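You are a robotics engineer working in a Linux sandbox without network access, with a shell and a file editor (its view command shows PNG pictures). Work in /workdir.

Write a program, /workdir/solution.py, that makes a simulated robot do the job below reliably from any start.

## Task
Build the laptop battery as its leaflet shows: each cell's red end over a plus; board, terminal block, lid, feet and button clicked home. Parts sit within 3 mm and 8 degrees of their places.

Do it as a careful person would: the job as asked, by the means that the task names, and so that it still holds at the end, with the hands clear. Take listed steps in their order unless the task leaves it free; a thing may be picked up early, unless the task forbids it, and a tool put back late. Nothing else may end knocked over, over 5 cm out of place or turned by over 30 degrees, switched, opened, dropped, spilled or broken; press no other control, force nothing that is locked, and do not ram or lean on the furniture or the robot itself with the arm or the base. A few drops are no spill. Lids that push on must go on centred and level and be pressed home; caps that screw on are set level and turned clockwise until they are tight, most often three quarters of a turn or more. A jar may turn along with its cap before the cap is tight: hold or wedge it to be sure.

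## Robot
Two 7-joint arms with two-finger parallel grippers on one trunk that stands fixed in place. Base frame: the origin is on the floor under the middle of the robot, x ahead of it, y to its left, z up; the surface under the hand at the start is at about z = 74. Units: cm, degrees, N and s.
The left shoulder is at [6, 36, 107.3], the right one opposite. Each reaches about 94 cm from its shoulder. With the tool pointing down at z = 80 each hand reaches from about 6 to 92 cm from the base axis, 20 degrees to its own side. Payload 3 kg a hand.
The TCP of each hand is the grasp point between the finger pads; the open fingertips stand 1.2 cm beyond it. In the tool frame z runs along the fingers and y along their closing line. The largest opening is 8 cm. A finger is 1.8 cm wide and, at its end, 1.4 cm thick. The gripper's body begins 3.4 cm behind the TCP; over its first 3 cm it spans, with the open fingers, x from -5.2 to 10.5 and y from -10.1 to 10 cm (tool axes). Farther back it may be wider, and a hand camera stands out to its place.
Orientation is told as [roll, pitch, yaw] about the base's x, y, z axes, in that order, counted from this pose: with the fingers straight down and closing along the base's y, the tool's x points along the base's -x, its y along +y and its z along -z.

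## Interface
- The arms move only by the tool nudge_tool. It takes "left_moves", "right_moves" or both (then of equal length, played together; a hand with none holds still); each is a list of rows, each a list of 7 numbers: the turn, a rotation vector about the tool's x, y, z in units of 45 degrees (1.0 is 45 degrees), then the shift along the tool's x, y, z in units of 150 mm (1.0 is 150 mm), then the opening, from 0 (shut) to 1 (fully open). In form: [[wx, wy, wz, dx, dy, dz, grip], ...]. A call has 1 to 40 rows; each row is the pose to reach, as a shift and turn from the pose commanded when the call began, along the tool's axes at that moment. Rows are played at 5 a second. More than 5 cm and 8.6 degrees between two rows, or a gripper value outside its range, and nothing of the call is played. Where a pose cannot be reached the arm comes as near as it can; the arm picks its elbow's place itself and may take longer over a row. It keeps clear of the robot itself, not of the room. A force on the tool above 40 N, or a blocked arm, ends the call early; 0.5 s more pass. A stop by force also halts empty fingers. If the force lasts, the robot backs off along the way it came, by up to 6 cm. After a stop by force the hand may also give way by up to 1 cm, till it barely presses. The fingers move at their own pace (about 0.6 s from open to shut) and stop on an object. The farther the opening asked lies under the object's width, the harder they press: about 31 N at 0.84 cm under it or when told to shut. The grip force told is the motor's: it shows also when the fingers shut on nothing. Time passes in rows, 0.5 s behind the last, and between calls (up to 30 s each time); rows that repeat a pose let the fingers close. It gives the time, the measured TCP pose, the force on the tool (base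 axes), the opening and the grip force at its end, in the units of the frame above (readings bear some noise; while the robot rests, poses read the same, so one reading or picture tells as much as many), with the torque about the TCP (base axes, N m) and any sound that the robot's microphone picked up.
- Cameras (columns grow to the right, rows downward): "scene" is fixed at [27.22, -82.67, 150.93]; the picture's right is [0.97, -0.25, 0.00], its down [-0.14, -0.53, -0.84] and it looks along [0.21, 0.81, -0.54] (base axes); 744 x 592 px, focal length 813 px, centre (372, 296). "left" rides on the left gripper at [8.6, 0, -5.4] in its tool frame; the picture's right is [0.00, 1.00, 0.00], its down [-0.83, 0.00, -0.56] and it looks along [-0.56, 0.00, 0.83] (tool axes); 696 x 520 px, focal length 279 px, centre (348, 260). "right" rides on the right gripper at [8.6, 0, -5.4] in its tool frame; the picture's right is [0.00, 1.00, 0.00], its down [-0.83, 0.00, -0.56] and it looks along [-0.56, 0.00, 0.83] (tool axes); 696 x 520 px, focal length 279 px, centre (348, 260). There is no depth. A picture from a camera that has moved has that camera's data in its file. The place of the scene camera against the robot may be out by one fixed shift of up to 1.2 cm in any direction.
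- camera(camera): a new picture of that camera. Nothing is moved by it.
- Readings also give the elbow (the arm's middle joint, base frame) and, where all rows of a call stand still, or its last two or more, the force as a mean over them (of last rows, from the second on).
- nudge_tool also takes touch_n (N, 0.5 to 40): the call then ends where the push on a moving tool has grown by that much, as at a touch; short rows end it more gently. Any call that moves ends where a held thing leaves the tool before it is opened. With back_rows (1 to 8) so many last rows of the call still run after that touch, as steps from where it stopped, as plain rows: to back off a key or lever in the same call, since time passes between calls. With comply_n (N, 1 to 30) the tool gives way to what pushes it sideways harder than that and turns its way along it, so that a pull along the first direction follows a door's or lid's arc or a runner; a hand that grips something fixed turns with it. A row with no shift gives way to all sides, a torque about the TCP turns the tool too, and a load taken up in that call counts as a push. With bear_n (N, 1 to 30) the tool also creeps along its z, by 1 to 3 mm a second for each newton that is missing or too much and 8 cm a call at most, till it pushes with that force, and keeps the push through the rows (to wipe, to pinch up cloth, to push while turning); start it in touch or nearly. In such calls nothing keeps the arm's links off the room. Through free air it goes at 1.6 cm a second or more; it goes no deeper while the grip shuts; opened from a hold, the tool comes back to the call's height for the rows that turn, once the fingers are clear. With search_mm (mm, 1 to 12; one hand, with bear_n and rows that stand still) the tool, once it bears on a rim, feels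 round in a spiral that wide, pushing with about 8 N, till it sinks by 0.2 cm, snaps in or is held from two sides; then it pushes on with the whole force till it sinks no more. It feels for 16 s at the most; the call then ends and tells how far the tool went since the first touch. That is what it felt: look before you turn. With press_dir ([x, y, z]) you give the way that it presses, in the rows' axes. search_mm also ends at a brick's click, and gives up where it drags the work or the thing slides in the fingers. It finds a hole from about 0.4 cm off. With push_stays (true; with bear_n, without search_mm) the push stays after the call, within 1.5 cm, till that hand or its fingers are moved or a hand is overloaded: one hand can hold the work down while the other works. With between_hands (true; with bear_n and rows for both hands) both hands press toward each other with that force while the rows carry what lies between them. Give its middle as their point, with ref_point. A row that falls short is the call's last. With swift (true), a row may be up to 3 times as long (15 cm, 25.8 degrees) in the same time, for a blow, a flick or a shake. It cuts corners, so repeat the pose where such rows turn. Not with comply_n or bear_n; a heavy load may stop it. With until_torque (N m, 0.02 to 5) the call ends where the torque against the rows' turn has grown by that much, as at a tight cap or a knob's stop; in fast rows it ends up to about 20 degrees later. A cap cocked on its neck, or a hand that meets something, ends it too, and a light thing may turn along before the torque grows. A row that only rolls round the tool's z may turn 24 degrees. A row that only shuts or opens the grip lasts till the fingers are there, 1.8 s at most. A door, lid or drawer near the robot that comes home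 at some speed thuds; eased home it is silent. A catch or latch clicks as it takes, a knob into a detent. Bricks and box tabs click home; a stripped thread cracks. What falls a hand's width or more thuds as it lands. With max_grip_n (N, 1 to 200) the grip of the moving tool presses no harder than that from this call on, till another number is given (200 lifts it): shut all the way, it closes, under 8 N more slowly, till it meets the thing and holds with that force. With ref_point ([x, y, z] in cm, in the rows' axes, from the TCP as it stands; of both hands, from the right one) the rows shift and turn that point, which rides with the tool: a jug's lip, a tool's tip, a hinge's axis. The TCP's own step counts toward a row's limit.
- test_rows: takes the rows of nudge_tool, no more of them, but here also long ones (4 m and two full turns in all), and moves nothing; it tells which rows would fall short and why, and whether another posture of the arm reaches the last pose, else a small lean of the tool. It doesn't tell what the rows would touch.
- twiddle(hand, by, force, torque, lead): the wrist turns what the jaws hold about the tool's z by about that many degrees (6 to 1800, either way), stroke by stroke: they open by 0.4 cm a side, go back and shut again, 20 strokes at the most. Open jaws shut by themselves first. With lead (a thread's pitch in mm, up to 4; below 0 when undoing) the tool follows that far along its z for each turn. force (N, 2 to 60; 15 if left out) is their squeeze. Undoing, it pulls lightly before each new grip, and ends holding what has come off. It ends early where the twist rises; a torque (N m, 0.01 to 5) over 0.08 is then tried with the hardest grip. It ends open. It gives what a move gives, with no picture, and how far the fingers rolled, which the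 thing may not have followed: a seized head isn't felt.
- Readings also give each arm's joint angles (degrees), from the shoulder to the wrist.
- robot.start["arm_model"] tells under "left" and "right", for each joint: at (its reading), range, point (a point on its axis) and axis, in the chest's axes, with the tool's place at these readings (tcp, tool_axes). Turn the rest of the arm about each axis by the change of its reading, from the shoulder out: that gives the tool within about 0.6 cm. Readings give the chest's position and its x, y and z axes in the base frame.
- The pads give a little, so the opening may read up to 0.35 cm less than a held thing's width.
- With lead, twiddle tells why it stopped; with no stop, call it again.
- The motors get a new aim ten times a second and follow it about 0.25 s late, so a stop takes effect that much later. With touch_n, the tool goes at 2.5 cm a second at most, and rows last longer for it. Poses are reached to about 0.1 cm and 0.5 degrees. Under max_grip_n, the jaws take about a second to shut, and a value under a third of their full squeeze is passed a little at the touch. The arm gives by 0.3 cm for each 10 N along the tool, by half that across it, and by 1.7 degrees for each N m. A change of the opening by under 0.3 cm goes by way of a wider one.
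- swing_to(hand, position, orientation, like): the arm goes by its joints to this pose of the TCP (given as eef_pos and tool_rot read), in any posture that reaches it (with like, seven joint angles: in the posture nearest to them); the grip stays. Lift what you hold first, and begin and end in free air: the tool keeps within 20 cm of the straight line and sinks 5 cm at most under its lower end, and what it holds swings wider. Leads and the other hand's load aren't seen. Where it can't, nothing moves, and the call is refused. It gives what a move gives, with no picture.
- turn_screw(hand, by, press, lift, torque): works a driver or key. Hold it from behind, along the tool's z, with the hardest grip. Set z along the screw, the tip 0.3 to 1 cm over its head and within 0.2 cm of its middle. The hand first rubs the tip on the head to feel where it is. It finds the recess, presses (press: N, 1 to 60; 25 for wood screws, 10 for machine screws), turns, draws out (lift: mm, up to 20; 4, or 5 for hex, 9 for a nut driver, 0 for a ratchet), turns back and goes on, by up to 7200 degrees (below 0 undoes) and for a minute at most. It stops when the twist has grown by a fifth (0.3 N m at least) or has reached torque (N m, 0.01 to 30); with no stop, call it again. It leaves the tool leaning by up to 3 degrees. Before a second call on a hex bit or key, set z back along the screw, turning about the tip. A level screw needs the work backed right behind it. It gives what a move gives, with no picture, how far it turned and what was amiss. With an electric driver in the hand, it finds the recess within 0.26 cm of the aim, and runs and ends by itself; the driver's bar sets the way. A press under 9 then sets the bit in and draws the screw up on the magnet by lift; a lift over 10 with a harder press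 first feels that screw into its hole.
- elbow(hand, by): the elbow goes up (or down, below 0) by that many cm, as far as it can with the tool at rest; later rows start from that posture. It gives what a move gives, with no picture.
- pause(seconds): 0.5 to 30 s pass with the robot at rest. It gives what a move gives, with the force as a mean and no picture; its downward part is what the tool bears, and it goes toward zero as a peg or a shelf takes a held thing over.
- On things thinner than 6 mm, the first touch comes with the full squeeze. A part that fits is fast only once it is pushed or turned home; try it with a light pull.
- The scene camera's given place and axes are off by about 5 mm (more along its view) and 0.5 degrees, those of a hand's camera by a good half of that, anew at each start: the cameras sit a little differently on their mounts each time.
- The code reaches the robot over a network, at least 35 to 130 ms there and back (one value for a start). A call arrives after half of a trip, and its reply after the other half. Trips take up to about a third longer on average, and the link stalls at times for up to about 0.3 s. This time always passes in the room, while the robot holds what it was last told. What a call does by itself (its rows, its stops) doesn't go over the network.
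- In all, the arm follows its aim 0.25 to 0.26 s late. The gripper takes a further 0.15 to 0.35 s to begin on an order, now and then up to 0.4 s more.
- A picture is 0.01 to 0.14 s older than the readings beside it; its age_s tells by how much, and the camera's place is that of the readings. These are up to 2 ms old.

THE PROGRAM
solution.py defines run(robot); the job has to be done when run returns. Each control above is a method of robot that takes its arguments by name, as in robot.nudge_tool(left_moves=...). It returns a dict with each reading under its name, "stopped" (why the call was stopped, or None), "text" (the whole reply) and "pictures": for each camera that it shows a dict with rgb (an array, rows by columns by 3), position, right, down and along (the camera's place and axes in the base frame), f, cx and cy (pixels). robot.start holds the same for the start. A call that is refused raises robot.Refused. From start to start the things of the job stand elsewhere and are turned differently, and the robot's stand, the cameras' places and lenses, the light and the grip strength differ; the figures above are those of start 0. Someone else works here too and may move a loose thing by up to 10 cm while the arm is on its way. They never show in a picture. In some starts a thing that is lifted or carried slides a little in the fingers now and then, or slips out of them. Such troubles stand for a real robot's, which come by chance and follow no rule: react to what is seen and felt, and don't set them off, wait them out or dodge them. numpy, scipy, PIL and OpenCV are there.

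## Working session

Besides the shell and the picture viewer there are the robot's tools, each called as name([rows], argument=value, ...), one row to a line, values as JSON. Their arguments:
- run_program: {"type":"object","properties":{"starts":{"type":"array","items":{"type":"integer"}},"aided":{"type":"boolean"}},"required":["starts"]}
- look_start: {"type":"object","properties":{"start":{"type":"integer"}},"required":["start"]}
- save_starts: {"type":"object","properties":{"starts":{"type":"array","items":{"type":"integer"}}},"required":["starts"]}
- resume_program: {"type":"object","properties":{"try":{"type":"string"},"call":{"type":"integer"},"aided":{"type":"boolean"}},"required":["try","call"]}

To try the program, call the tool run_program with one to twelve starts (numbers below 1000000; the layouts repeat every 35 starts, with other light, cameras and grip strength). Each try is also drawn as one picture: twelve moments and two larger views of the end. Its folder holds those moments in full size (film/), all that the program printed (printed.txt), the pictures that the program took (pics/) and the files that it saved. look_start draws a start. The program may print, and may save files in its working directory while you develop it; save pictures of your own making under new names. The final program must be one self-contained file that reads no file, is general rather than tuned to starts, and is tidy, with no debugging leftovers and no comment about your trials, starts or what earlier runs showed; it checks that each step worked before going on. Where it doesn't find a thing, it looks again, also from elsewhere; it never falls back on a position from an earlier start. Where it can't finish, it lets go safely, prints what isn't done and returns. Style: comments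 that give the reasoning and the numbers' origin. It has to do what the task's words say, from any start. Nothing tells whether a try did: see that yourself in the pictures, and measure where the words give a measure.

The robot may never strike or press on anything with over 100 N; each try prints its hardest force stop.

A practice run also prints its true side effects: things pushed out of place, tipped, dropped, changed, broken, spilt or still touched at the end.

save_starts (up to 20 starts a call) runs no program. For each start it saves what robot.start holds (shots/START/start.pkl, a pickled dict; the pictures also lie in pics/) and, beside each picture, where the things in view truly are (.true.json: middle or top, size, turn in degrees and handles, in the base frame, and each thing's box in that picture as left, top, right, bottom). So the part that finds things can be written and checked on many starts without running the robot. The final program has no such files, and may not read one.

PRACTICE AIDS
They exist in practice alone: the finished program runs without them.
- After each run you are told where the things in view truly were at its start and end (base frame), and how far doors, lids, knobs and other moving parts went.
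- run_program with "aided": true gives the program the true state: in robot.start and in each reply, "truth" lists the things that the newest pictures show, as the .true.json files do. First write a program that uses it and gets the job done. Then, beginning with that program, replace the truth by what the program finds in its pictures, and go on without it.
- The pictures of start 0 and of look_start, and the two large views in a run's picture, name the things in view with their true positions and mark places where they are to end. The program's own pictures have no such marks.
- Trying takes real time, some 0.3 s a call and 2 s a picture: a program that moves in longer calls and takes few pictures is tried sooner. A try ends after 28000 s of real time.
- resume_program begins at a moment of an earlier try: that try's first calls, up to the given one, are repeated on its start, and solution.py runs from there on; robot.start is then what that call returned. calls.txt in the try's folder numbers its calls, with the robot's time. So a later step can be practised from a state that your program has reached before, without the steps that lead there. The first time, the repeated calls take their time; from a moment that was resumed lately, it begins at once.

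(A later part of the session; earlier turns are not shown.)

```bash
cd /workdir && awk '/^  \. /{n=$2+0} /^PRINT|^PLAN|^EXAMINED|^LOWERED|^SEARCHED|^FINGERTIP/{print n, $0}' runs/043_start200/log.txt | sed 's/  */ /g' | cut -c1-150 | head -70
```

```text
45 PLAN contact plate True 0.18 [ 69.33 -8.77 76.22 -0.02 -0.01 0. -32.22] 0.48
59 LOWERED contact plate 0.03 0
64 FINGERTIP contact plate 0.01 0
65 PLAN contact plate True 0.25 [ 43.51 19.38 76.2 0.02 -0.01 0. -34. ] 0.48
82 LOWERED contact plate 0.48 0
83 SEARCHED -0.15 0
89 FINGERTIP contact plate 0.01 0
90 PLAN contact plate True 4.45 [ 58.42 52.39 76.39 -0.02 -25.13 0. 98.52] 5.2
110 LOWERED contact plate 0.01 0
113 PRINT Looking again, as the contact plate is not seen in its place.
114 PRINT Looking again, as the hand did not rise (stopped in row 4 (left hand): the held thing left the tool; the commanded pose is now the measured 
129 EXAMINED contact plate [63.83 20.82 76.15] 0.82 [63.88 20.81 76.17] [0. 0.02 1. ] 0.83
129 PLAN contact plate True 0.26 [63.88 20.83 77.49 -0.93 0.03 0. 1.28] 0.48
138 PRINT Looking again, as something is in the way.
153 EXAMINED contact plate [63.92 20.78 76.25] 0.0 [63.82 20.8 76.19] [0. 0.02 1. ] 0.83
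159 PLAN contact plate True 0.59 [63.82 20.83 77.51 -1.3 0.05 0. 1.08] 0.48
172 PRINT Looking again, as something is in the way.
188 EXAMINED contact plate [63.79 20.76 76.25] 0.0 [63.82 20.78 76.21] [0. 0.02 1. ] 0.83
194 PLAN contact plate True 1.17 [63.94 20.81 77.63 -1.11 13.13 0. 1.25] 0.48
209 LOWERED contact plate 1.46 0
210 SEARCHED 1.41 0
220 LOWERED contact plate 1.42 0
221 SEARCHED 1.0 0
228 LOWERED contact plate 0.98 0
229 SEARCHED 0.12 0
234 FINGERTIP contact plate 0.0 0
235 PLAN contact plate False 2.18 [ 53.83 44.92 75.94 -2.41 -0.02 0. -61.51] 1.86
257 EXAMINED contact plate [63.33 -7.41 74.32] 0.0 [63.25 -7.54 74.23] [0.88 0.48 0. ] 0.75
257 PLAN contact plate False 5.28 [ 62.5 -7.95 75.56 -0.03 -31.02 0. 28.38] 5.2
282 EXAMINED contact plate [63.34 -7.43 74.95] 0.0 [63.28 -7.58 74.92] [ 0. 0. -1.] 0.67
282 PLAN contact plate True 0.42 [ 63.28 -7.58 76.24 0.03 -0. 0. -31.49] 0.48
292 LOWERED contact plate 0.78 0
293 SEARCHED -0.01 0
298 FINGERTIP contact plate 0.01 0
299 PLAN cell True 0.48 [46.11 33.33 75.37 -0. -0.04 0. -3.39] 1.8
315 LOWERED cell -0.04 0
320 FINGERTIP cell 0.0 0
321 PLAN cell True 1.29 [ 70.36 31.55 75.4 -0. -0.02 0. -189.83] 1.8
337 LOWERED cell -0.03 0
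342 FINGERTIP cell -0.02 0
343 PLAN cell True 1.79 [ 58.16 32.07 75.37 -0. -0.01 0. -181.83] 1.8
360 LOWERED cell 0.4 0
361 SEARCHED 0.39 0
370 LOWERED cell 0.37 0
371 SEARCHED 0.4 0
378 LOWERED cell 0.39 0
379 SEARCHED 0.37 0
381 PRINT Looking again, as the cell does not go in.
396 EXAMINED cell [58.97 32.05 74.96] 0.0 [58.97 32.02 74.87] [ 0. -0. 1.] 0.72
410 EXAMINED contact plate [63.69 16.84 76.05] 0.73 [63.69 16.83 76.07] [ 0.02 -1. -0.06] 0.69
410 PLAN contact plate False 5.28 [ 63.67 17.6 77.44 -0.03 -27.5 0. -88.63] 5.2
415 PRINT Looking again, as the contact plate is not in the fingers.
433 EXAMINED contact plate [63.64 16.84 76.04] 0.76 [63.66 16.82 76.08] [ 0.03 -1. 0.05] 0.72
433 PLAN contact plate False 0.58 [ 63.66 16.91 77.22 -0.24 -9.61 0. -88.18] 5.2
440 PRINT Looking again, as the contact plate is not in the fingers.
458 EXAMINED contact plate [63.75 16.81 76.11] 0.76 [63.77 16.8 76.07] [ 0.02 -1. 0. ] 0.76
458 PLAN contact plate False 1.08 [ 63.77 16.75 77.28 0.05 12.77 0. -88.58] 5.2
463 PRINT Looking again, as the contact plate is not in the fingers.
481 EXAMINED contact plate [63.76 16.83 76.05] 0.75 [63.8 16.8 76.09] [ 0.03 -1. 0.03] 0.75
481 PLAN contact plate False 1.08 [ 63.79 16.78 77.3 0.21 11.4 0. -88.49] 5.2
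489 PRINT Looking again, as the contact plate is not in the fingers.
507 EXAMINED contact plate [63.68 16.81 76.1 ] 0.75 [63.68 16.8 76.04] [ 0.01 -1. 0.05] 0.71
507 PLAN contact plate False 1.08 [ 63.68 16.8 77.26 0.32 10.42 0. -89.59] 5.2
512 PRINT Looking again, as the contact plate is not in the fingers.
530 EXAMINED contact plate [63.63 16.85 76.08] 0.75 [63.64 16.83 76.07] [ 0.01 -1. 0.03] 0.72
530 PLAN contact plate False 1.08 [ 63.64 16.81 77.28 0.04 11.25 0. -89.52] 5.2
536 PRINT Looking again, as the contact plate is not in the fingers.
554 EXAMINED contact plate [63.6 16.82 76.04] 0.76 [63.61 16.82 76.04] [ 0. -1. -0.03] 0.72
554 PLAN contact plate False 1.08 [ 63.61 16.73 77.25 0. 14.97 0. -89.79] 5.2
561 PRINT Looking again, as the contact plate is not in the fingers.
```

```bash
cd /workdir && cp -r dev/src dev/src_043 && wc -l dev/src/*.py && awk 'length>112 {print FILENAME": "FNR}' dev/src/*.py; cat dev/src/80_planner.py
```

```text
   132 dev/src/10_geometry.py
   185 dev/src/20_kinds.py
   229 dev/src/30_arm.py
   140 dev/src/40_views.py
    89 dev/src/50_tray.py
   148 dev/src/60_fitting.py
   193 dev/src/65_search.py
   303 dev/src/70_bench.py
   444 dev/src/80_planner.py
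   194 dev/src/85_hand.py
   332 dev/src/90_job.py
  2389 total
dev/src/70_bench.py: 287
dev/src/80_planner.py: 330
dev/src/80_planner.py: 341
dev/src/85_hand.py: 163
dev/src/90_job.py: 95
dev/src/90_job.py: 243
# ---------------------------------------------------------------------------
# Planning grips, ways and viewpoints
# ---------------------------------------------------------------------------


def both_ways(*amounts):
    """0, and each amount with either sign."""
    return (0, *(sign * amount for amount in amounts for sign in (1, -1)))


HEADROOM = 1.1         # things are carried low, so that one that slips out does not fall far
PITCHES = (*both_ways(7, 13, 19, 25), -31, 33, 42, 51)  # beyond these the hand meets the table
SHARES = both_ways(0.13, 0.25, 0.36, 0.45)  # of a thing's length, off its middle
GAPES = ((1.4, 0.0), (0.8, 0.4), (0.4, 1.5))  # opening beyond the thing's width, and its cost
SLOT_LEAN = 8          # a slot's play lets the board in with this lean, which keeps the camera off the stand
TIPPING = 16           # the board falls off its edge from a lean of 6 degrees on
ELBOW_ROOM = 13.8      # the elbow stands out 12.6 from its middle, whose place is foreseen within 0.7
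WRIST_ROOM = 7.5       # the wrist stands out 6 from its middle
SWIVELS = (-20, -45, -65, -80, 0, 25)  # of the upper arm; first those that take the elbow off the wall
INLAND = 17.0          # this far from the table's near edge, the stand lies between a cell and the edge
# Whether to stay low, the room to keep, and the length of a row. At speed the arm cuts corners.
CARRYING = ((True, 1.8, 1.4), (True, 0.3, 1.4), (False, 0.3, 1.4))
EMPTY_HANDED = ((False, 1.8, 4.0), (False, 0.3, 1.5))
# Stops of a detour: share of the way to the table's middle, share of the lean kept, and rise.
LOW_DETOURS = ((), [(0.3, 1, 0)], [(0.6, 1, 0)], [(1, 1, 0)], [(1, 0, 0)], [(0.3, 1, 0), (1, 0, 0)])
HIGH_DETOURS = ((), [(0.3, 1, 0)], [(0, 1, 6)], [(0.6, 0.5, 0)], [(1, 0, 0)],
                [(0.3, 1, 0), (1, 0, 0)], [(0, 1, 9), (1, 0, 0)])


@dataclass(eq=False)
class Grip:
    """One way to get hold of a part; the farther from a plain grip from above, the higher its cost."""
    tool: np.ndarray       # the tool's pose in the part's frame
    closing: tuple = None  # the part's direction that ends up along the closing line, if it is pinched
    middle: tuple = None   # a point of the part that ends up midway between the pads
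    width: float = 0.0     # of the part between the pads
    opening: float = 0.0   # of the fingers on the way down
    spare: float = 0.0     # by how much it may be shallower
    cost: float = 0.0
    exact: bool = False    # whether it is good enough to build the part in

    def pinched(self, pose):
        """The part's pose in the tool's frame once the jaws have centred it and turned it into line."""
        in_line = turn(*swing(pose[:3, :3] @ self.closing, (0, 1, 0))) @ pose
        return shift(y=-carry(in_line, self.middle)[1]) @ in_line

    @cached_property
    def holding(self):
        """The tool's pose in the part's frame after that."""
        return inv(self.pinched(inv(self.tool)))


@dataclass
class Plan:
    """One move of one part."""
    part: Part
    grip: Grip
    cost: float
    goal: np.ndarray       # the part's pose when it is let go
    seat: Seat = None      # without one, it is only set down to be gripped anew


@dataclass
class Route:
    joints: np.ndarray     # the posture to start in
    way: list              # the poses to pass
    step: float            # the length of a row


def lowest(solids):
    return min(middle[2, 3] - abs(middle[2, :3]) @ half for middle, half in solids)


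def load_of(tool, held):
    return [(tool @ held.pose, held.kind.half)] if held else []


def underside(tool, load):
    return lowest([*finger_boxes(tool, FULL_OPENING), *body_boxes(tool), *load])


def uprightness(kind, pose):
    """1 if it stands as it is built in, 0 if it lies on a side, -1 if it is upside down."""
    return max((pose @ twin)[2, 2] for twin in kind.twins)


@cache
def biting(pitch, depth):
    """The tool whose pads reach this deep below the origin, with the part below it centred there."""
    pads = carry(tool_pose((0, 0, 0), 0, pitch), PAD)
    rise = -pads[:, 2].min() - depth
    return tool_pose((-pads[pads[:, 2] + rise < 0, 0].mean(), 0, rise), 0, pitch)


def pinches(kind, posture):
    """Ways to pinch, from above, a thing of this kind that rests in this posture."""
    disc = kind.axis is not None and abs(posture[2, kind.axis]) > 0.5
    upright = uprightness(kind, posture) > 0.5
    for yaw in range(0, 360, 15 if disc else 90):
        frame = turn(z=yaw)
        length, width, height = (2 * kind.extent(posture, axis) for axis in frame[:3, :3].T)
        closing = np.argmax(abs(frame[:3, 1] @ posture[:3, :3]))
        if width > FULL_OPENING - 1:
            continue
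        proper = closing in kind.pinch and upright
        # Pads that end above the middle of a round thing would squeeze it out.
        least = height / 2 + 0.15 if kind.axis not in (None, closing) and not disc else min(0.28, height / 2)
        shares, skews, rolls = SHARES, (0,), (0,)
        if disc:
            shares = both_ways(0.25)
        elif closing == kind.axis:
            shares, skews = both_ways(0.18, 0.36), both_ways(5, 10, 15, 19)
        elif kind is CELL:  # it turns into line most easily, and the pads can meet it anywhere around
            skews, rolls = both_ways(12, 25, 32, 38, 44, 50), both_ways(8, 15, 20)
        elif length > 1.9 * width < 4:
            # Closing fingers turn a slim thing into line, so they need not start in line with it.
            skews = both_ways(12, 25, 38)
        for pitch, share, skew, roll in itertools.product(PITCHES, shares, skews, rolls):
            depth = max(kind.bite + 0.005 * abs(pitch) + (0 if proper else 0.2), least)
            depth = min(depth, height - max(0.04, 0.075 * height))  # the tips stay just off the table
            tool = (frame @ turn(x=roll) @ shift(share * length, 0, height / 2) @ turn(z=skew)
                    @ biting(pitch, round(depth, 2)))
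            cost = (abs(pitch) / 12 + 6 * abs(share) + abs(skew) * (1 + abs(share)) / 6 + abs(roll) / 6
                    + (kind.pinch.index(closing) if proper and not disc else 0))
            exact = (proper and not skew and not roll and abs(pitch) <= 25
                     and abs(share) <= (0.25 if length > 4 else 0))
            angle = np.radians(abs(skew))
            opening = (width + 2 * FINGER_HALF * np.sin(angle)) / np.cos(angle)
            across = (inv(posture) @ frame @ turn(x=roll))[:3, 1]
            spare = max(depth - least, 0)
            yield Grip(inv(posture) @ tool, across, (0, 0, 0), width, opening, spare, cost, exact)


def socket_grips():
    """Near the leaflet the wide hand has no room across the lid, but it can hold the button's socket."""
    for yaw in (90, -90):
        tool = tool_pose(np.add(SOCKET_AT, (TIP - 0.05) * UP), yaw)  # the fingertips rest on the lid
        yield Grip(tool, tool[:3, 1], SOCKET_AT, SOCKET_LENGTH, SOCKET_LENGTH, 0.0, 5.0, True)


@cache
def grip_table(kind, face):
    grips = [*pinches(kind, inv(QUARTER_TURNS[face])), *(socket_grips() if kind is LID else ())]
    return sorted(grips, key=lambda grip: grip.cost)


@cache
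def rightings(kind, face):
    """Grips that stand the thing more upright, with the postures in which it is let go and settles."""
    posture, found = inv(QUARTER_TURNS[face]), []
    for grip, side in itertools.product(grip_table(kind, face), (-1, 1)):
        settled = levelled(posture @ turn(*grip.closing * side * 90))
        if uprightness(kind, settled) < uprightness(kind, posture) + 0.5:
            continue
        # Over the table the hand can barely tip by 90 degrees. The thing falls the rest of the way,
        # safely so from a quarter of the lean at which it would topple back.
        lack = np.degrees(np.arctan2(kind.extent(posture), kind.extent(settled))) / 4
        # The board goes into a slot, whose rim then lies 0.3 above its foot and the table 0.85 below.
        angles, rim, table = ([90 - SLOT_LEAN], 0.3, -0.85) if kind is BOARD else ([90, 90 - lack], 0, 0)
        for angle in angles:
            held = posture @ turn(*grip.closing * side * angle)
            tool = shift(z=kind.extent(held)) @ held @ grip.holding
            if lowest(body_boxes(tool)) > table + 0.11 and lowest(finger_boxes(tool, grip.width)) > rim + 0.03:
                found.append((grip, held, settled))
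                break
    return found


def needs_righting(part):
    return uprightness(part.kind, levelled(part.pose)) < 0.5


def tipping_axis(part):
    """The edge on which the board stands, as it does only in a slot or by chance; else zeros."""
    return np.cross((1, 0, 0), QUARTER_TURNS[face_up(part.pose)][:3, 2]).round() * (part.kind is BOARD)


class Planner:
    """Finds grips and ways that have room on the bench as it is known now. It moves nothing."""

    def __init__(self, arm, bench):
        self.arm, self.bench = arm, bench
        self.shunned = []          # poses of the tool that have led to trouble
        # A place from where any turn of the hand is free: before the tray, at an easy reach.
        self.hub = carry(bench.frame, (0, -6, 17))
        outward = (self.hub - arm.shoulder) * [1, 1, 0]
        self.hub += unit(outward) * (np.clip(norm(outward), 46, 60) - norm(outward))

    def body(self, tool):
        return body_boxes(tool) + [self.arm.wrist_box(tool)]

    def clearance(self, tool, opening, load=()):
        """How far the hand and its load are from the wall and the leaflet."""
        return gaps([*self.body(tool), *finger_boxes(tool, opening), *load], self.bench.tall).min()

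    def airy(self, tool, opening, load=(), margin=0.3):
        """Whether the pose is in reach and clear of them; the margin covers how well they are mapped."""
        return self.arm.reaches(tool) and self.clearance(tool, opening, load) > margin

    def body_fits(self, tool, opening, things):
        """Whether the hand's body has room here, at least 3 cm or 12 degrees from any shunned pose."""
        if any(norm(difference(tool, other) / (3, 3, 3, 12, 12, 12)) < 1 for other in self.shunned):
            return False
        return self.airy(tool, opening) and gaps(self.body(tool), [self.bench.table, *things]).min() > 0.1

    def fingers_fit(self, tool, opening, things):
        """Whether the fingers have room here, also if they stand 0.15 cm farther out."""
        fingers = finger_boxes(tool, opening)
        return (lowest(fingers) > self.bench.frame[2, 3] - 0.03
                and gaps(fingers + finger_boxes(tool, opening + 0.3), things).min() > 0.02)

    def hover(self, tool, load=(), extra=0.0):
        """The pose right above this one from which the hand and its load can travel."""
        return shift(z=max(0.0, self.bench.top() + HEADROOM + extra - underside(tool, load))) @ tool

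    def effort(self, start, goal):
        """A small cost for turning the wrist, and more near its stops, where the elbow swings out."""
        turning = self.arm.coordinates(start)[6] - self.arm.coordinates(goal)[6]
        return abs(turning) / 360 + ramp(abs(self.arm.twist(goal)), 115, 150)

    def with_room(self, part, grip, things):
        """The grip as deep and as wide open as there is room for, or None."""
        # A part that is propped up a little can also be gripped as if it lay level.
        level = levelled(part.pose)
        for frame in (part.pose, level)[:1 + (3 < norm(difference(level, part.pose)[3:]) < 25)]:
            tool = frame @ grip.tool
            if not (self.body_fits(tool, grip.opening + 0.4, [part.solid, *things])
                    and self.airy(shift(z=4) @ tool, grip.opening)):
                continue
            lifts = np.linspace(0, grip.spare, 2 + int(grip.spare / 0.2))
            for lift, (extra, cost) in itertools.product(lifts, GAPES):
                lifted, opening = shift(z=lift) @ tool, min(grip.opening + extra, FULL_OPENING)
                if self.fingers_fit(lifted, opening, things + self.bench.tall):
                    return replace(grip, tool=inv(part.pose) @ lifted, opening=opening,
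                                   cost=grip.cost + cost + 8 * lift)
        return None

    def drop_at(self, seat, tool):
        """How far above its seat the part stays when the fingers come down on the rim."""
        rim = {TRAY: TRAY_RIM, LID: LID_TOP}[seat.host] - (1.0 if seat.kind is LID else 0.0)
        tips = lowest(finger_boxes(tool, 2 * seat.kind.extent(self.bench.seat_pose(seat), tool[:3, 1])))
        return max(0.0, self.bench.hosts[seat.host][2, 3] + rim + 0.06 - tips)

    def seat_fits(self, seat, tool, width, things):
        """Whether the hand, holding the part like this, gets it far enough into its seat."""
        drop = self.drop_at(seat, tool)
        tool = shift(z=drop) @ tool
        neighbours = [other.solid for other in self.bench.built.values() if other.kind is not LID]
        return (drop < seat.fall and self.body_fits(tool, width + 0.5, things)
                and gaps(finger_boxes(tool, width), [self.bench.table, *neighbours]).min() > -0.15)

    def to_seat(self, part, seat, things):
        """The best plan that takes the part straight to its seat, or None."""
        best = None
        goals = [self.bench.seat_pose(seat) @ twin for twin in part.kind.twins]
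        for grip in grip_table(part.kind, face_up(part.pose)):
            if best and grip.cost >= best.cost:
                break
            from_above = [goal for goal in goals if grip.exact and (goal @ grip.tool)[2, 2] < -0.7]
            grip = from_above and self.with_room(part, grip, things)
            for goal in from_above if grip else ():
                start, tool = part.pose @ grip.tool, goal @ grip.tool
                cost = grip.cost + self.effort(self.arm.aim, start) + self.effort(start, tool)
                if not (best and cost >= best.cost) and self.seat_fits(seat, tool, grip.width, things):
                    best = Plan(part, grip, cost, goal, seat)
        return best

    def free_spots(self, part, things):
        """Frames on the bare table, roomy and in easy reach; first the best, and those that turn it least."""
        bench = self.bench
        spans = (bench.left + 20, bench.right), (bench.near + 7, 20)  # where the hand is free to turn
        spots = plane_grid(bench.frame, *spans, 1.5).reshape(-1, 3)
        room = gaps([(shift(*spot + 0.3 * UP), np.zeros(3)) for spot in spots],
                    [bench.under_leaflet, *things]).min(1) - min(max(part.kind.half), 3.5)
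        reach = norm((spots - self.arm.shoulder)[:, :2], axis=1)
        # Room counts up to the 4 cm that an open finger needs; the arm is freest 54 cm from its shoulder.
        worth = np.minimum(room, 4) - norm(spots - part.place, axis=1) / 30 - ramp(abs(reach - 54), 12, 26) * 4
        worth += np.minimum(bench.from_edge(spots), INLAND) / 4
        chosen = []
        for index in np.argsort(-worth):
            if room[index] > 0 and len(chosen) < 10 and all(norm(spots[index] - spot) > 4 for spot in chosen):
                chosen.append(spots[index])
        yaw = yaw_of(part.pose @ QUARTER_TURNS[face_up(part.pose)])
        return [shift(*spot) @ turn(z=yaw + change)
                for spot in chosen for change in sorted(range(-150, 181, 30), key=abs)]

    def slot_spots(self, board):
        """Frames halfway down the stand's slots; the leaning board's middle lies 0.1 beside its foot."""
        facing = turn(z=-yaw_of(inv(QUARTER_TURNS[face_up(board.pose)]) @ turn(y=-90)))
        return [slot @ side @ shift(0.1, 0, -0.55) @ facing for slot in self.bench.slots for side in HALF_TURNS]

    def rest_fits(self, part, tool, width, things):
        """Whether the hand can let the part go here; if a fingertip touches first, the part falls a little."""
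        return ((self.bench.slotted(part) or gaps([part.solid], things).min() > 0.5)
                and self.body_fits(tool, width + 1, things)
                and self.fingers_fit(shift(z=0.3) @ tool, width + 0.4, things))

    def promising(self, part, seat, things):
        """Whether the job can go on once the part rests like this."""
        if part.kind is not seat.kind:
            return True
        if needs_righting(part) and part.kind is not BOARD:
            ways = rightings(part.kind, face_up(part.pose))
            return any(self.with_room(part, grip, things) for grip, *_ in ways)
        return bool(self.to_seat(part, seat, things) or self.stood_up(part, seat, things))

    def to_table(self, part, seat, things, ways, spots):
        """The first plan that sets the part down, in one of these ways and spots, so that the job can go on."""
        kind, hopeless = part.kind, set()
        ways = ((self.with_room(part, grip, things), postures) for grip, *postures in ways)
        for grip, postures in itertools.islice((way for way in ways if way[0]), 30):
            options = [[spot @ shift(z=kind.extent(one)) @ one for one in postures] for spot in spots]
            options.sort(key=lambda option: self.arm.strained(option[0] @ grip.holding))
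            for goal, settled in options:
                if (settled.tobytes() not in hopeless
                        and self.rest_fits(Part(kind, goal), goal @ grip.holding, grip.width, things)):
                    if self.promising(Part(kind, settled), seat, things):
                        return Plan(part, grip, grip.cost, goal)
                    hopeless.add(settled.tobytes())
        return None

    def stood_up(self, part, seat, things):
        """A plan that sets a fallen part down more upright."""
        if not needs_righting(part) or tipping_axis(part).any():
            return None
        spots = self.slot_spots(part) if part.kind is BOARD else self.free_spots(part, things)
        return self.to_table(part, seat, things, rightings(part.kind, face_up(part.pose)), spots)

    def set_aside(self, part, seat, things):
        """A plan that sets the part down where it can be gripped better: as it lies, or so that it falls flat."""
        face = face_up(part.pose)
        postures = [inv(QUARTER_TURNS[face]) @ turn(*angle * tipping_axis(part)) for angle in (TIPPING, 90)]
        ways = [(grip, *postures) for grip in grip_table(part.kind, face)]
        return self.to_table(part, seat, things, ways, self.free_spots(part, things))

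    def freed(self, part, seat, _things):
        """A plan that sets aside another part, which leaves the hand no room at this one."""
        bench = self.bench
        others = [other for other in bench.loose if other is not part and not bench.slotted(other)]
        fixed = bench.things(but=[part, *others])
        grips = (grip for grip in grip_table(part.kind, face_up(part.pose)) if self.with_room(part, grip, fixed))
        blocking = [other for grip in itertools.islice(grips, 20) for other in others
                    if not self.with_room(part, grip, [other.solid, *fixed])]
        plans = (self.set_aside(other, seat, bench.things(but=[other])) for other in dict.fromkeys(blocking))
        return next(filter(None, plans), None)

    def drawn_out(self, part, _seat, things):
        """A plan that draws the part over the table, under the shut fingertips, to where it can be gripped."""
        kind, face = part.kind, face_up(part.pose)
        if kind.axis is not None:
            return None  # a cell would roll away, and a rubber foot does not slide
        top = shift(*part.place + kind.extent(levelled(part.pose)) * UP)
        tools = [top @ turn(z=yaw) @ biting(pitch, 0.01)
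                 for pitch in (0, 25, -25, 42) for yaw in sorted(range(-180, 180, 30), key=abs)]
        for distance, yaw in itertools.product((6, 10, 3, 14, 1.5), range(0, 360, 15)):
            way = [shift(*carry(turn(z=yaw), (along, 0, 0))) for along in np.linspace(0, distance, 8)]
            moved = Part(kind, way[-1] @ part.pose)
            room = gaps([(step @ part.pose, kind.half) for step in way], things + self.bench.tall).min(1)
            if (room.min() < min(room[0], 0) - 0.15 or not self.bench.on_table(corners(moved.solid)).all()
                    or not any(self.with_room(moved, grip, things) for grip in grip_table(kind, face)[:200])):
                continue
            for tool in tools:
                if all(self.body_fits(step @ tool, 0, things)
                       and self.fingers_fit(shift(z=0.1) @ step @ tool, 0, things)
                       for step in (shift(z=4), *way)):
                    return Plan(part, Grip(inv(part.pose) @ tool), distance, moved.pose)
        return None

    def ways(self, start, goal, held):
        """(poses to pass, step) for ways on which the hand and its load are free, the safest first.

        A part is carried slowly, and if it can be, low and far from the table's near edge:
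        a cell that slips out can roll for 20 cm and more.
        """
        def detour(tool, low, share, lean, rise):
            c = self.arm.coordinates(tool)
            along, _, height = carry(inv(bench.frame), c[:3])
            middle = carry(bench.frame, (np.clip(along, -12, 12), -4, height)) if low else self.hub
            tool = self.arm.untwisted(c[:3] + share * (middle - c[:3]) + rise * UP, lean * c[3:6], c[6])
            return self.hover(tool, load_of(tool, held))

        def inland(tool):
            return bench.from_edge(place_of(tool)) > min(INLAND, *(
                bench.from_edge(place_of(end)) + norm(place_of(tool - end)) / 2 - 1 for end in ends))

        def passable(tool, margin):
            # The ends may be tight, so the margin grows with the distance from them.
            away = min(norm(difference(end, tool) * [1, 1, 1, 0.1, 0.1, 0.1]) for end in ends)
            load = load_of(tool, held)
            return away < 0.5 or (self.airy(tool, self.arm.opening, load, margin * min(away / 10, 1))
                                  and underside(tool, load) > top + HEADROOM / 3)

        bench, top, ends = self.bench, self.bench.top(), (start, goal)
        for low, margin, step in CARRYING if held else EMPTY_HANDED:
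            detours = LOW_DETOURS if low else HIGH_DETOURS
            for out, back in sorted(itertools.product(range(len(detours)), repeat=2), key=sum):
                way = [start, *(detour(start, low, *stop) for stop in detours[out]),
                       *(detour(goal, low, *stop) for stop in detours[back][::-1]), goal]
                if all((not low or inland(tool)) and passable(tool, margin) for tool in self.arm.path(way)):
                    yield way, step

    def wall_room(self, joints):
        """How much farther from the wall the elbow and the wrist are than they have to be."""
        _, hinges, _ = self.arm.chain(joints)
        elbow, wrist = carry(inv(self.bench.frame), hinges[3:5])[:, 0] - self.bench.left
        return min(elbow - ELBOW_ROOM, wrist - WRIST_ROOM)

    def followable(self, joints, way):
        """Whether the arm follows this way with its joints in range and its links off the wall."""
        def room(joints):
            low, high = self.arm.ranges.T
            # The shoulder flips over past a swivel of 100 degrees, a wrist that is bent back past a roll of 80.
            unflipped = min(100 - abs(joints[2]), max(80 - abs(joints[4]), joints[5] + 4))
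            angle = min(*(joints - low), *(high - joints), unflipped)
            return min(self.wall_room(joints), (angle - 4) / 20)

        least = min(room(joints) - 0.3, 0.0)
        for tool in self.arm.path(way):
            joints = self.arm.towards(joints, tool)
            if room(joints) < least:
                return False
        return True

    def route(self, start, postures, goal, landing, held):
        """A route, from one of these postures, to a goal from which the hand can go on to land."""
        for way, step in itertools.islice(self.ways(start, goal, held), 6):
            for joints in postures:
                if self.followable(joints, [*way, landing]):
                    return Route(joints, way[1:], step)
        return None

    def viewpoints(self, place, offset, yaws):
        """Free poses from which the camera sees this place, as nearly from this offset as can be."""
        inward = unit((self.hub - place - offset) * [1, 1, 0])
        for aside, yaw, pitch in itertools.product(range(0, 30, 3), yaws, (12, 0, 25)):
            tool = tool_pose((0, 0, 0), yaw, pitch)
            tool = shift(*place + offset + aside * inward - carry(tool, CAMERA_AT)) @ tool
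            ahead = carry(inv(tool), place) - CAMERA_AT
            # The camera is tipped towards the fingers, so it sees best on that side.
            in_view = -0.05 < -ahead[0] / ahead[2] < 1.0 and abs(ahead[1]) < 0.8 * ahead[2]
            if in_view and self.airy(tool, FULL_OPENING, margin=2.0):
                yield tool
```

```bash
cd /workdir && sed -n 1,420p dev/src/90_job.py
```

```text
# ---------------------------------------------------------------------------
# Building
# ---------------------------------------------------------------------------

PRESS = 26.0           # N; more than the catches need
HARD_PRESS = 32.0      # N; with the arm's lag this comes close to the robot's own stop at 40 N
HOME = 0.25            # the task allows a part 0.3 cm
# Aims beside a seat, as far apart as the chamfer of the board's slot takes in.
PROBES = ((0, 0), (0, 0), (0.1, 0), (-0.1, 0), (0, 0.1), (0, -0.1), (0.2, 0), (-0.2, 0))
STEPS_PER_SEAT = 20    # finding, drawing out and standing up a fallen part can take eight


class Builder(Scout):
    """Moves the parts into their seats and checks each move."""

    def __init__(self, robot):
        super().__init__(robot)
        self.held_width = 0.0      # the opening at which the fingers hold the part
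        self.origin = None         # where the part in the hand was picked up
        self.target = None         # the pose of the tool that the step is heading for
        self.mishap = None         # where something went wrong that has not been looked into yet
        self.pressed = set()       # seats pressed in vain since the last pick
        self.catches = 0           # the count of catches that held before this part
        self.searches = 0          # in a row, for a part that is needed now

    @property
    def clicked(self):
        return self.arm.catches > self.catches

    @property
    def holding(self):
        """The pads give by up to 0.3 cm; a part thinner than that must still keep them apart."""
        give = min(0.3, 0.75 * self.held_width)
        return self.held is not None and abs(self.arm.width - self.held_width) < give

    def check_hold(self):
        if self.held and not self.holding:
            raise Setback(f"the {self.held.kind.name} is not in the fingers")

    def head_for(self, tool):
        """Travel to right above this pose."""
        self.target = tool
        if not self.travel(self.planner.hover(tool, load_of(tool, self.held)), tool):
            raise Setback("there is no free way")
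        self.check_hold()

    def approach(self, goal, tolerance=0.04):
        """Come to rest at a pose just above the work. A touch below that pose is only the arm's overshoot."""
        stopped = self.arm.move(goal, step=0.5, rest=1, touch_n=2 * TOUCH)
        self.check_hold()
        if stopped and self.arm.pose[2, 3] > goal[2, 3]:
            raise Setback("something is in the way")
        self.arm.settle(goal, tolerance)

    def lower(self, goal, beyond, force=TOUCH):
        """Go down to beyond the goal, or till the push is this hard; return the height left."""
        self.arm.move(shift(z=-beyond) @ goal, step=0.15 if force > TOUCH else 0.1, touch_n=force)
        self.check_hold()
        return self.arm.pose[2, 3] - goal[2, 3]

    def release(self, spare):
        """Open by only this much, so that the fingers do not push the neighbours, and rise."""
        self.arm.set_opening(self.arm.width + spare)
        self.held = self.target = None
        self.rise()

    def pick(self, part, grip):
        """Grip the part, check by the opening that it is held, and lift it."""
        arm = self.arm
        tool = part.pose @ grip.tool
        along_pads = unit(UP - tool[:3, 1] * tool[2, 1])
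        self.approach(shift(*along_pads * (0.6 + part.kind.bite)) @ tool, 0.08)
        thin = part.kind.extent(levelled(part.pose)) < 0.3  # then the fingertips feel for what it lies on
        if self.lower(tool, 0.2 if thin else 0.0, TOUCH / 2 if thin else TOUCH) > 0.3:
            raise Setback(f"the fingers met something beside the {part.kind.name}")
        # Fingertips that rub on the table can jam as they close.
        if arm.reply["stopped"] and not thin:
            arm.move(shift(z=0.08) @ arm.aim)
        if arm.set_opening(0.0):
            arm.move(shift(z=0.1) @ arm.aim, rest=5)
        self.bench.loose.remove(part)
        self.held, self.held_width = Part(part.kind, grip.pinched(inv(arm.pose) @ part.pose)), grip.width
        self.check_hold()
        self.held_width, self.origin = arm.width, part.pose
        self.pressed.clear()
        self.rise()
        self.catches = arm.catches

    def measure_held(self, view, pivot=1.5):
        """See how the part lies in the fingers now. Only a clearly better fit shows a big slide."""
        held = self.held
        pose = view.tool @ held.pose
        seen = fit(held.kind, pose, [view], held_slack(held, 0.08, pivot))
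        slid = fit(held.kind, pose, [view], held_slack(held, 0.36, 10.0), reaches=(24, 12, 8, 5))
        dbg('HELD', held.kind.name, place_of(inv(view.tool) @ seen.pose), difference(inv(held.pose), inv(seen.pose) @ view.tool), seen.support, 'wide', difference(inv(held.pose), inv(slid.pose) @ view.tool), slid.support)
        if slid.support > seen.support + 0.16:
            seen = slid
        if seen.support > LIKELY:
            held.pose = inv(view.tool) @ seen.pose

    def measure_lid(self, view):
        """Pressing the lid on can shift the battery by the jig's play of 0.1 cm each way."""
        pose = self.bench.built[LID_SEAT].pose
        slack = lying_slack(LID, pose, 0.06, 0.01, 0, 0.2)
        seen = fit(LID, pose, [view], slack, load_of(view.tool, self.held), reaches=(8, 5))
        dbg('HOST', difference(pose, seen.pose), seen.support)
        trusted = seen.support > LIKELY and norm(seen.place - place_of(pose)) < 0.18
        self.bench.hosts[LID] = seen.pose if trusted else pose

    def insert(self, seat, twin, aside):
        """Bring the held part down into its seat, aiming this far aside; return whether it went in."""
        arm, view = self.arm, self.look()
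        self.measure_held(view, 5.0 if seat.kind is BOARD else 1.5)  # a touch can pivot it on its thin ends
        if seat.host is LID:
            self.measure_lid(view)
        tool = self.bench.seat_pose(seat) @ shift(*aside) @ twin @ inv(self.held.pose)
        drop = self.planner.drop_at(seat, tool)
        tool = shift(z=drop) @ tool
        if self.planner.clearance(tool, arm.width) < 0:
            raise Setback(f"the {seat.kind.name} has turned too far in the fingers")
        self.approach(shift(z=seat.entry + 0.25) @ tool)
        left = self.lower(tool, 0.15)
        dbg('LOWERED', seat.kind.name, left, arm.catches)
        if left > HOME and not self.clicked:
            # On a rim, bear down and feel for the way in; feeling would tip the board over in the fingers.
            feeling = {} if seat.kind is BOARD else {"search_mm": 3}
            arm.play([arm.aim] * 8, bear_n=9, press_dir=arm.downward, **feeling)
            self.check_hold()
            left = arm.pose[2, 3] - tool[2, 3]
            dbg('SEARCHED', left, arm.catches)
        if left > HOME + 0.1 and not self.clicked:
            return False
        if seat.click and not self.clicked:
            self.lower(arm.aim, 1.8, PRESS)
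            dbg('PRESSED', place_of(arm.pose) - place_of(tool), arm.catches)
            # Without a click it may have sunk into a gap beside its socket, the thin board most easily.
            astray = norm((place_of(arm.pose) - place_of(tool))[:2]) > 0.2 or (seat.kind is BOARD and not drop)
            return self.clicked or not astray
        return True

    def press(self, seat, force):
        """Push on the part's top with the shut fingertips; return how far too high it stands."""
        pose = self.bench.seat_pose(seat)
        top = carry(pose, (0, 0, seat.kind.half[2] + TIP))
        tools = [tool_pose(top, yaw_of(pose) + yaw) for yaw in (0, 180, 90, -90)]
        tools[:2] = sorted(tools[:2], key=lambda tool: self.planner.effort(self.arm.aim, tool))
        tool = next((tool for tool in tools if self.planner.airy(tool, 0)), None)
        if tool is None:
            raise Setback(f"the hand has no room over the {seat.kind.name}")
        self.arm.opening = 0.0
        self.head_for(tool)
        left = self.lower(tool, 0.4 + force / 25, force)  # the arm gives 0.3 cm for each 10 N
        dbg('FINGERTIP', seat.kind.name, left, self.arm.catches)
        self.target = None
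        self.rise()
        return left

    def press_home(self, seat, pose):
        """Press the part down; it is built in once it has clicked and stands at its right height."""
        left = self.press(seat, PRESS if seat.click and not self.clicked else TOUCH)
        if seat.click and not self.clicked:
            left = self.press(seat, HARD_PRESS)
        if abs(left) > HOME or (seat.click and not self.clicked):
            self.pressed.add(seat)
            raise Setback(f"the {seat.kind.name} is not home")
        pose = shift(z=left) @ pose
        self.bench.built[seat], self.catches = Part(seat.kind, pose), self.arm.catches
        if seat.kind is LID:
            self.bench.hosts[LID] = pose

    def build_in(self, seat, goal):
        """Put the held part into its seat, let go, see that it is there and press it home."""
        twin = inv(self.bench.seat_pose(seat)) @ goal
        # The lid can rest on the tray, where it is easier to grip well than where it came from.
        for aside in PROBES if seat.kind is BOARD else PROBES[:3]:
            if self.insert(seat, twin, aside) or seat.kind is LID:
                break
            self.rise()
        else:
            raise Setback(f"the {seat.kind.name} does not go in")
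        self.release(0.45)
        part = Part(seat.kind, self.bench.seat_pose(seat) @ twin)
        if not self.bench.still_there(part, [self.look()], lean=1.0, up=0.1):
            raise Setback(f"the {seat.kind.name} is not seen in its place")
        self.press_home(seat, part.pose)

    def set_down(self, goal):
        """Lower the held part till it touches, let go and see how it has come to rest."""
        if self.bench.slotted(Part(self.held.kind, goal)):  # a slot needs as good an aim as a seat
            self.measure_held(self.look())
            self.approach(shift(z=0.5) @ goal @ inv(self.held.pose))
        self.lower(goal @ inv(self.held.pose), 0.3, TOUCH / 2)
        part = Part(self.held.kind, self.arm.pose @ self.held.pose)
        self.release(0.8)
        self.rise(2.0)
        self.bench.loose += self.examine(part)

    def draw_out(self, plan):
        """Bear lightly on the part with the shut fingertips and slide it over the table."""
        arm = self.arm
        if abs(self.lower(plan.part.pose @ plan.grip.tool, 0.5)) > 0.4:
            raise Setback(f"the fingertips did not come down on the {plan.part.kind.name}")
        self.bench.loose.remove(plan.part)
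        goal = plan.goal @ inv(plan.part.pose) @ arm.aim
        if arm.move(goal, step=0.5, bear_n=TOUCH, press_dir=arm.downward, touch_n=PRESS):
            raise Setback(f"the {plan.part.kind.name} does not slide")
        self.target = None
        self.rise(2.0)
        self.search(place_of(arm.pose))  # it may have come only part of the way

    def plan(self, seat):
        """The easiest move towards filling this seat; what lies on the jig has to go first."""
        bench, planner = self.bench, self.planner
        in_the_way = list(filter(bench.on_jig, bench.loose))
        mine = [part for part in bench.loose if part.kind is seat.kind]
        ways = (planner.to_seat, planner.stood_up, planner.set_aside, planner.freed, planner.drawn_out)
        for parts, way in itertools.product((in_the_way, mine), ways):
            plans = [way(part, seat, bench.things(but=[part])) for part in parts
                     if part in mine or way != planner.to_seat]
            if any(plans):
                return min(filter(None, plans), key=lambda plan: plan.cost)
        if planner.shunned:
            planner.shunned.clear()
            return self.plan(seat)
        bench.loose.remove(mine[0])  # a new look may show it otherwise
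        self.mishap = mine[0].place
        raise Setback(f"there is no way to grip a {seat.kind.name}")

    def step(self, seat):
        """One move of a part: into this seat, or to where that becomes possible."""
        arm, bench = self.arm, self.bench
        mine = [part for part in bench.loose if part.kind is seat.kind]
        self.searches = 0 if mine else self.searches + 1
        if not mine:
            return self.search(place_of(arm.pose))
        for part in mine:
            found = bench.seat_under(part)
            if found and found[0] not in self.pressed:
                bench.loose.remove(part)
                self.catches = min(self.catches, sum(built.click for built in bench.built))
                return self.press_home(*found)
        plan = self.plan(seat)
        dbg('PLAN', plan.part.kind.name, bool(plan.seat), plan.cost, arm.coordinates(plan.part.pose @ plan.grip.tool), plan.grip.width)
        arm.opening = plan.grip.opening
        self.head_for(plan.part.pose @ plan.grip.tool)
        seen = bench.still_there(plan.part, [self.look()])
        if seen is None:
            bench.loose.remove(plan.part)
            raise Setback(f"the {plan.part.kind.name} is no longer where it was")
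        plan.part.pose = seen.pose
        if plan.grip.closing is None:
            return self.draw_out(plan)
        self.pick(plan.part, plan.grip)
        self.head_for(plan.goal @ inv(self.held.pose))
        return self.build_in(seat, plan.goal) if plan.seat else self.set_down(plan.goal)

    def inspect(self):
        """Look along the battery; return whether all that was built in and can be seen still is."""
        bench, count = self.bench, len(self.bench.built)
        clicking = [seat for seat in bench.built if seat.click]
        if self.arm.catches < len(clicking):  # one of them has popped out again
            for seat in filter(bench.uncovered, clicking):
                self.press(seat, PRESS)
        self.rise(2.0)
        bench.forget_moved([self.look_at(carry(bench.frame, (x, 0, 2)), 17 * UP) for x in (-9, 0, 9)])
        return len(bench.built) == count

    def let_go(self):
        """Put back what is in the hand; if that fails too, lower it till it touches and open there."""
        origin, self.origin = self.origin, None
        if self.holding and origin is not None:
            self.head_for(origin @ inv(self.held.pose))
            self.set_down(origin)
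        elif self.held and self.arm.width > 0.15:
            self.arm.move(shift(z=-8) @ self.arm.aim, step=0.4, touch_n=TOUCH)
            self.release(1.0)
        self.held = None
        self.rise(3.0)

    def recover(self):
        """Empty the hand and look around. The pose that failed is shunned, unless the part just slipped."""
        if self.target is not None and (self.holding or not self.held):
            self.planner.shunned.append(self.target)
        self.target = None
        self.let_go()
        self.search(self.mishap)
        self.mishap = None

    def build(self):
        """Fill the seats in the leaflet's order, with a last look before the lid goes on and at the end."""
        bench, steps = self.bench, []
        while True:
            seat = next((seat for seat in SEATS if seat not in bench.built), None)
            steps.append(seat)
            if steps.count(seat) > STEPS_PER_SEAT or self.searches > 2:
                return
            try:
                if self.mishap is not None:
                    self.recover()
                elif seat and (bench.covered or seat.kind is not LID):
                    self.step(seat)
                elif self.inspect():
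                    bench.covered = True
                    if seat is None:
                        return
            except (Setback, self.robot.Refused) as trouble:
                print(f"Looking again, as {trouble}.")
                if self.mishap is None:
                    self.mishap = place_of(self.arm.pose)

    def withdraw(self):
        """Empty the hand and take it well clear of the battery."""
        self.origin = None
        self.let_go()
        self.arm.opening = FULL_OPENING
        if not self.travel(self.arm.first_pose):
            self.travel(tool_pose(self.planner.hub + 8 * UP))


def run(robot):
    """Build the battery, and tell what is left undone."""
    builder = Builder(robot)
    try:
        builder.explore()
        dbg('STOCK', ' '.join('%s %.2f' % (p.kind.name[-5:], p.score) for p in builder.bench.loose))
        builder.build()
        builder.withdraw()
    except (Setback, robot.Refused) as trouble:
        print(f"Stopping, as {trouble}.")
    built = builder.bench.built if builder.bench else {}
    undone = [seat.kind.name for seat in SEATS if seat not in built]
    print(f"Not built in: {', '.join(undone)}." if undone else "The battery is built.")
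```

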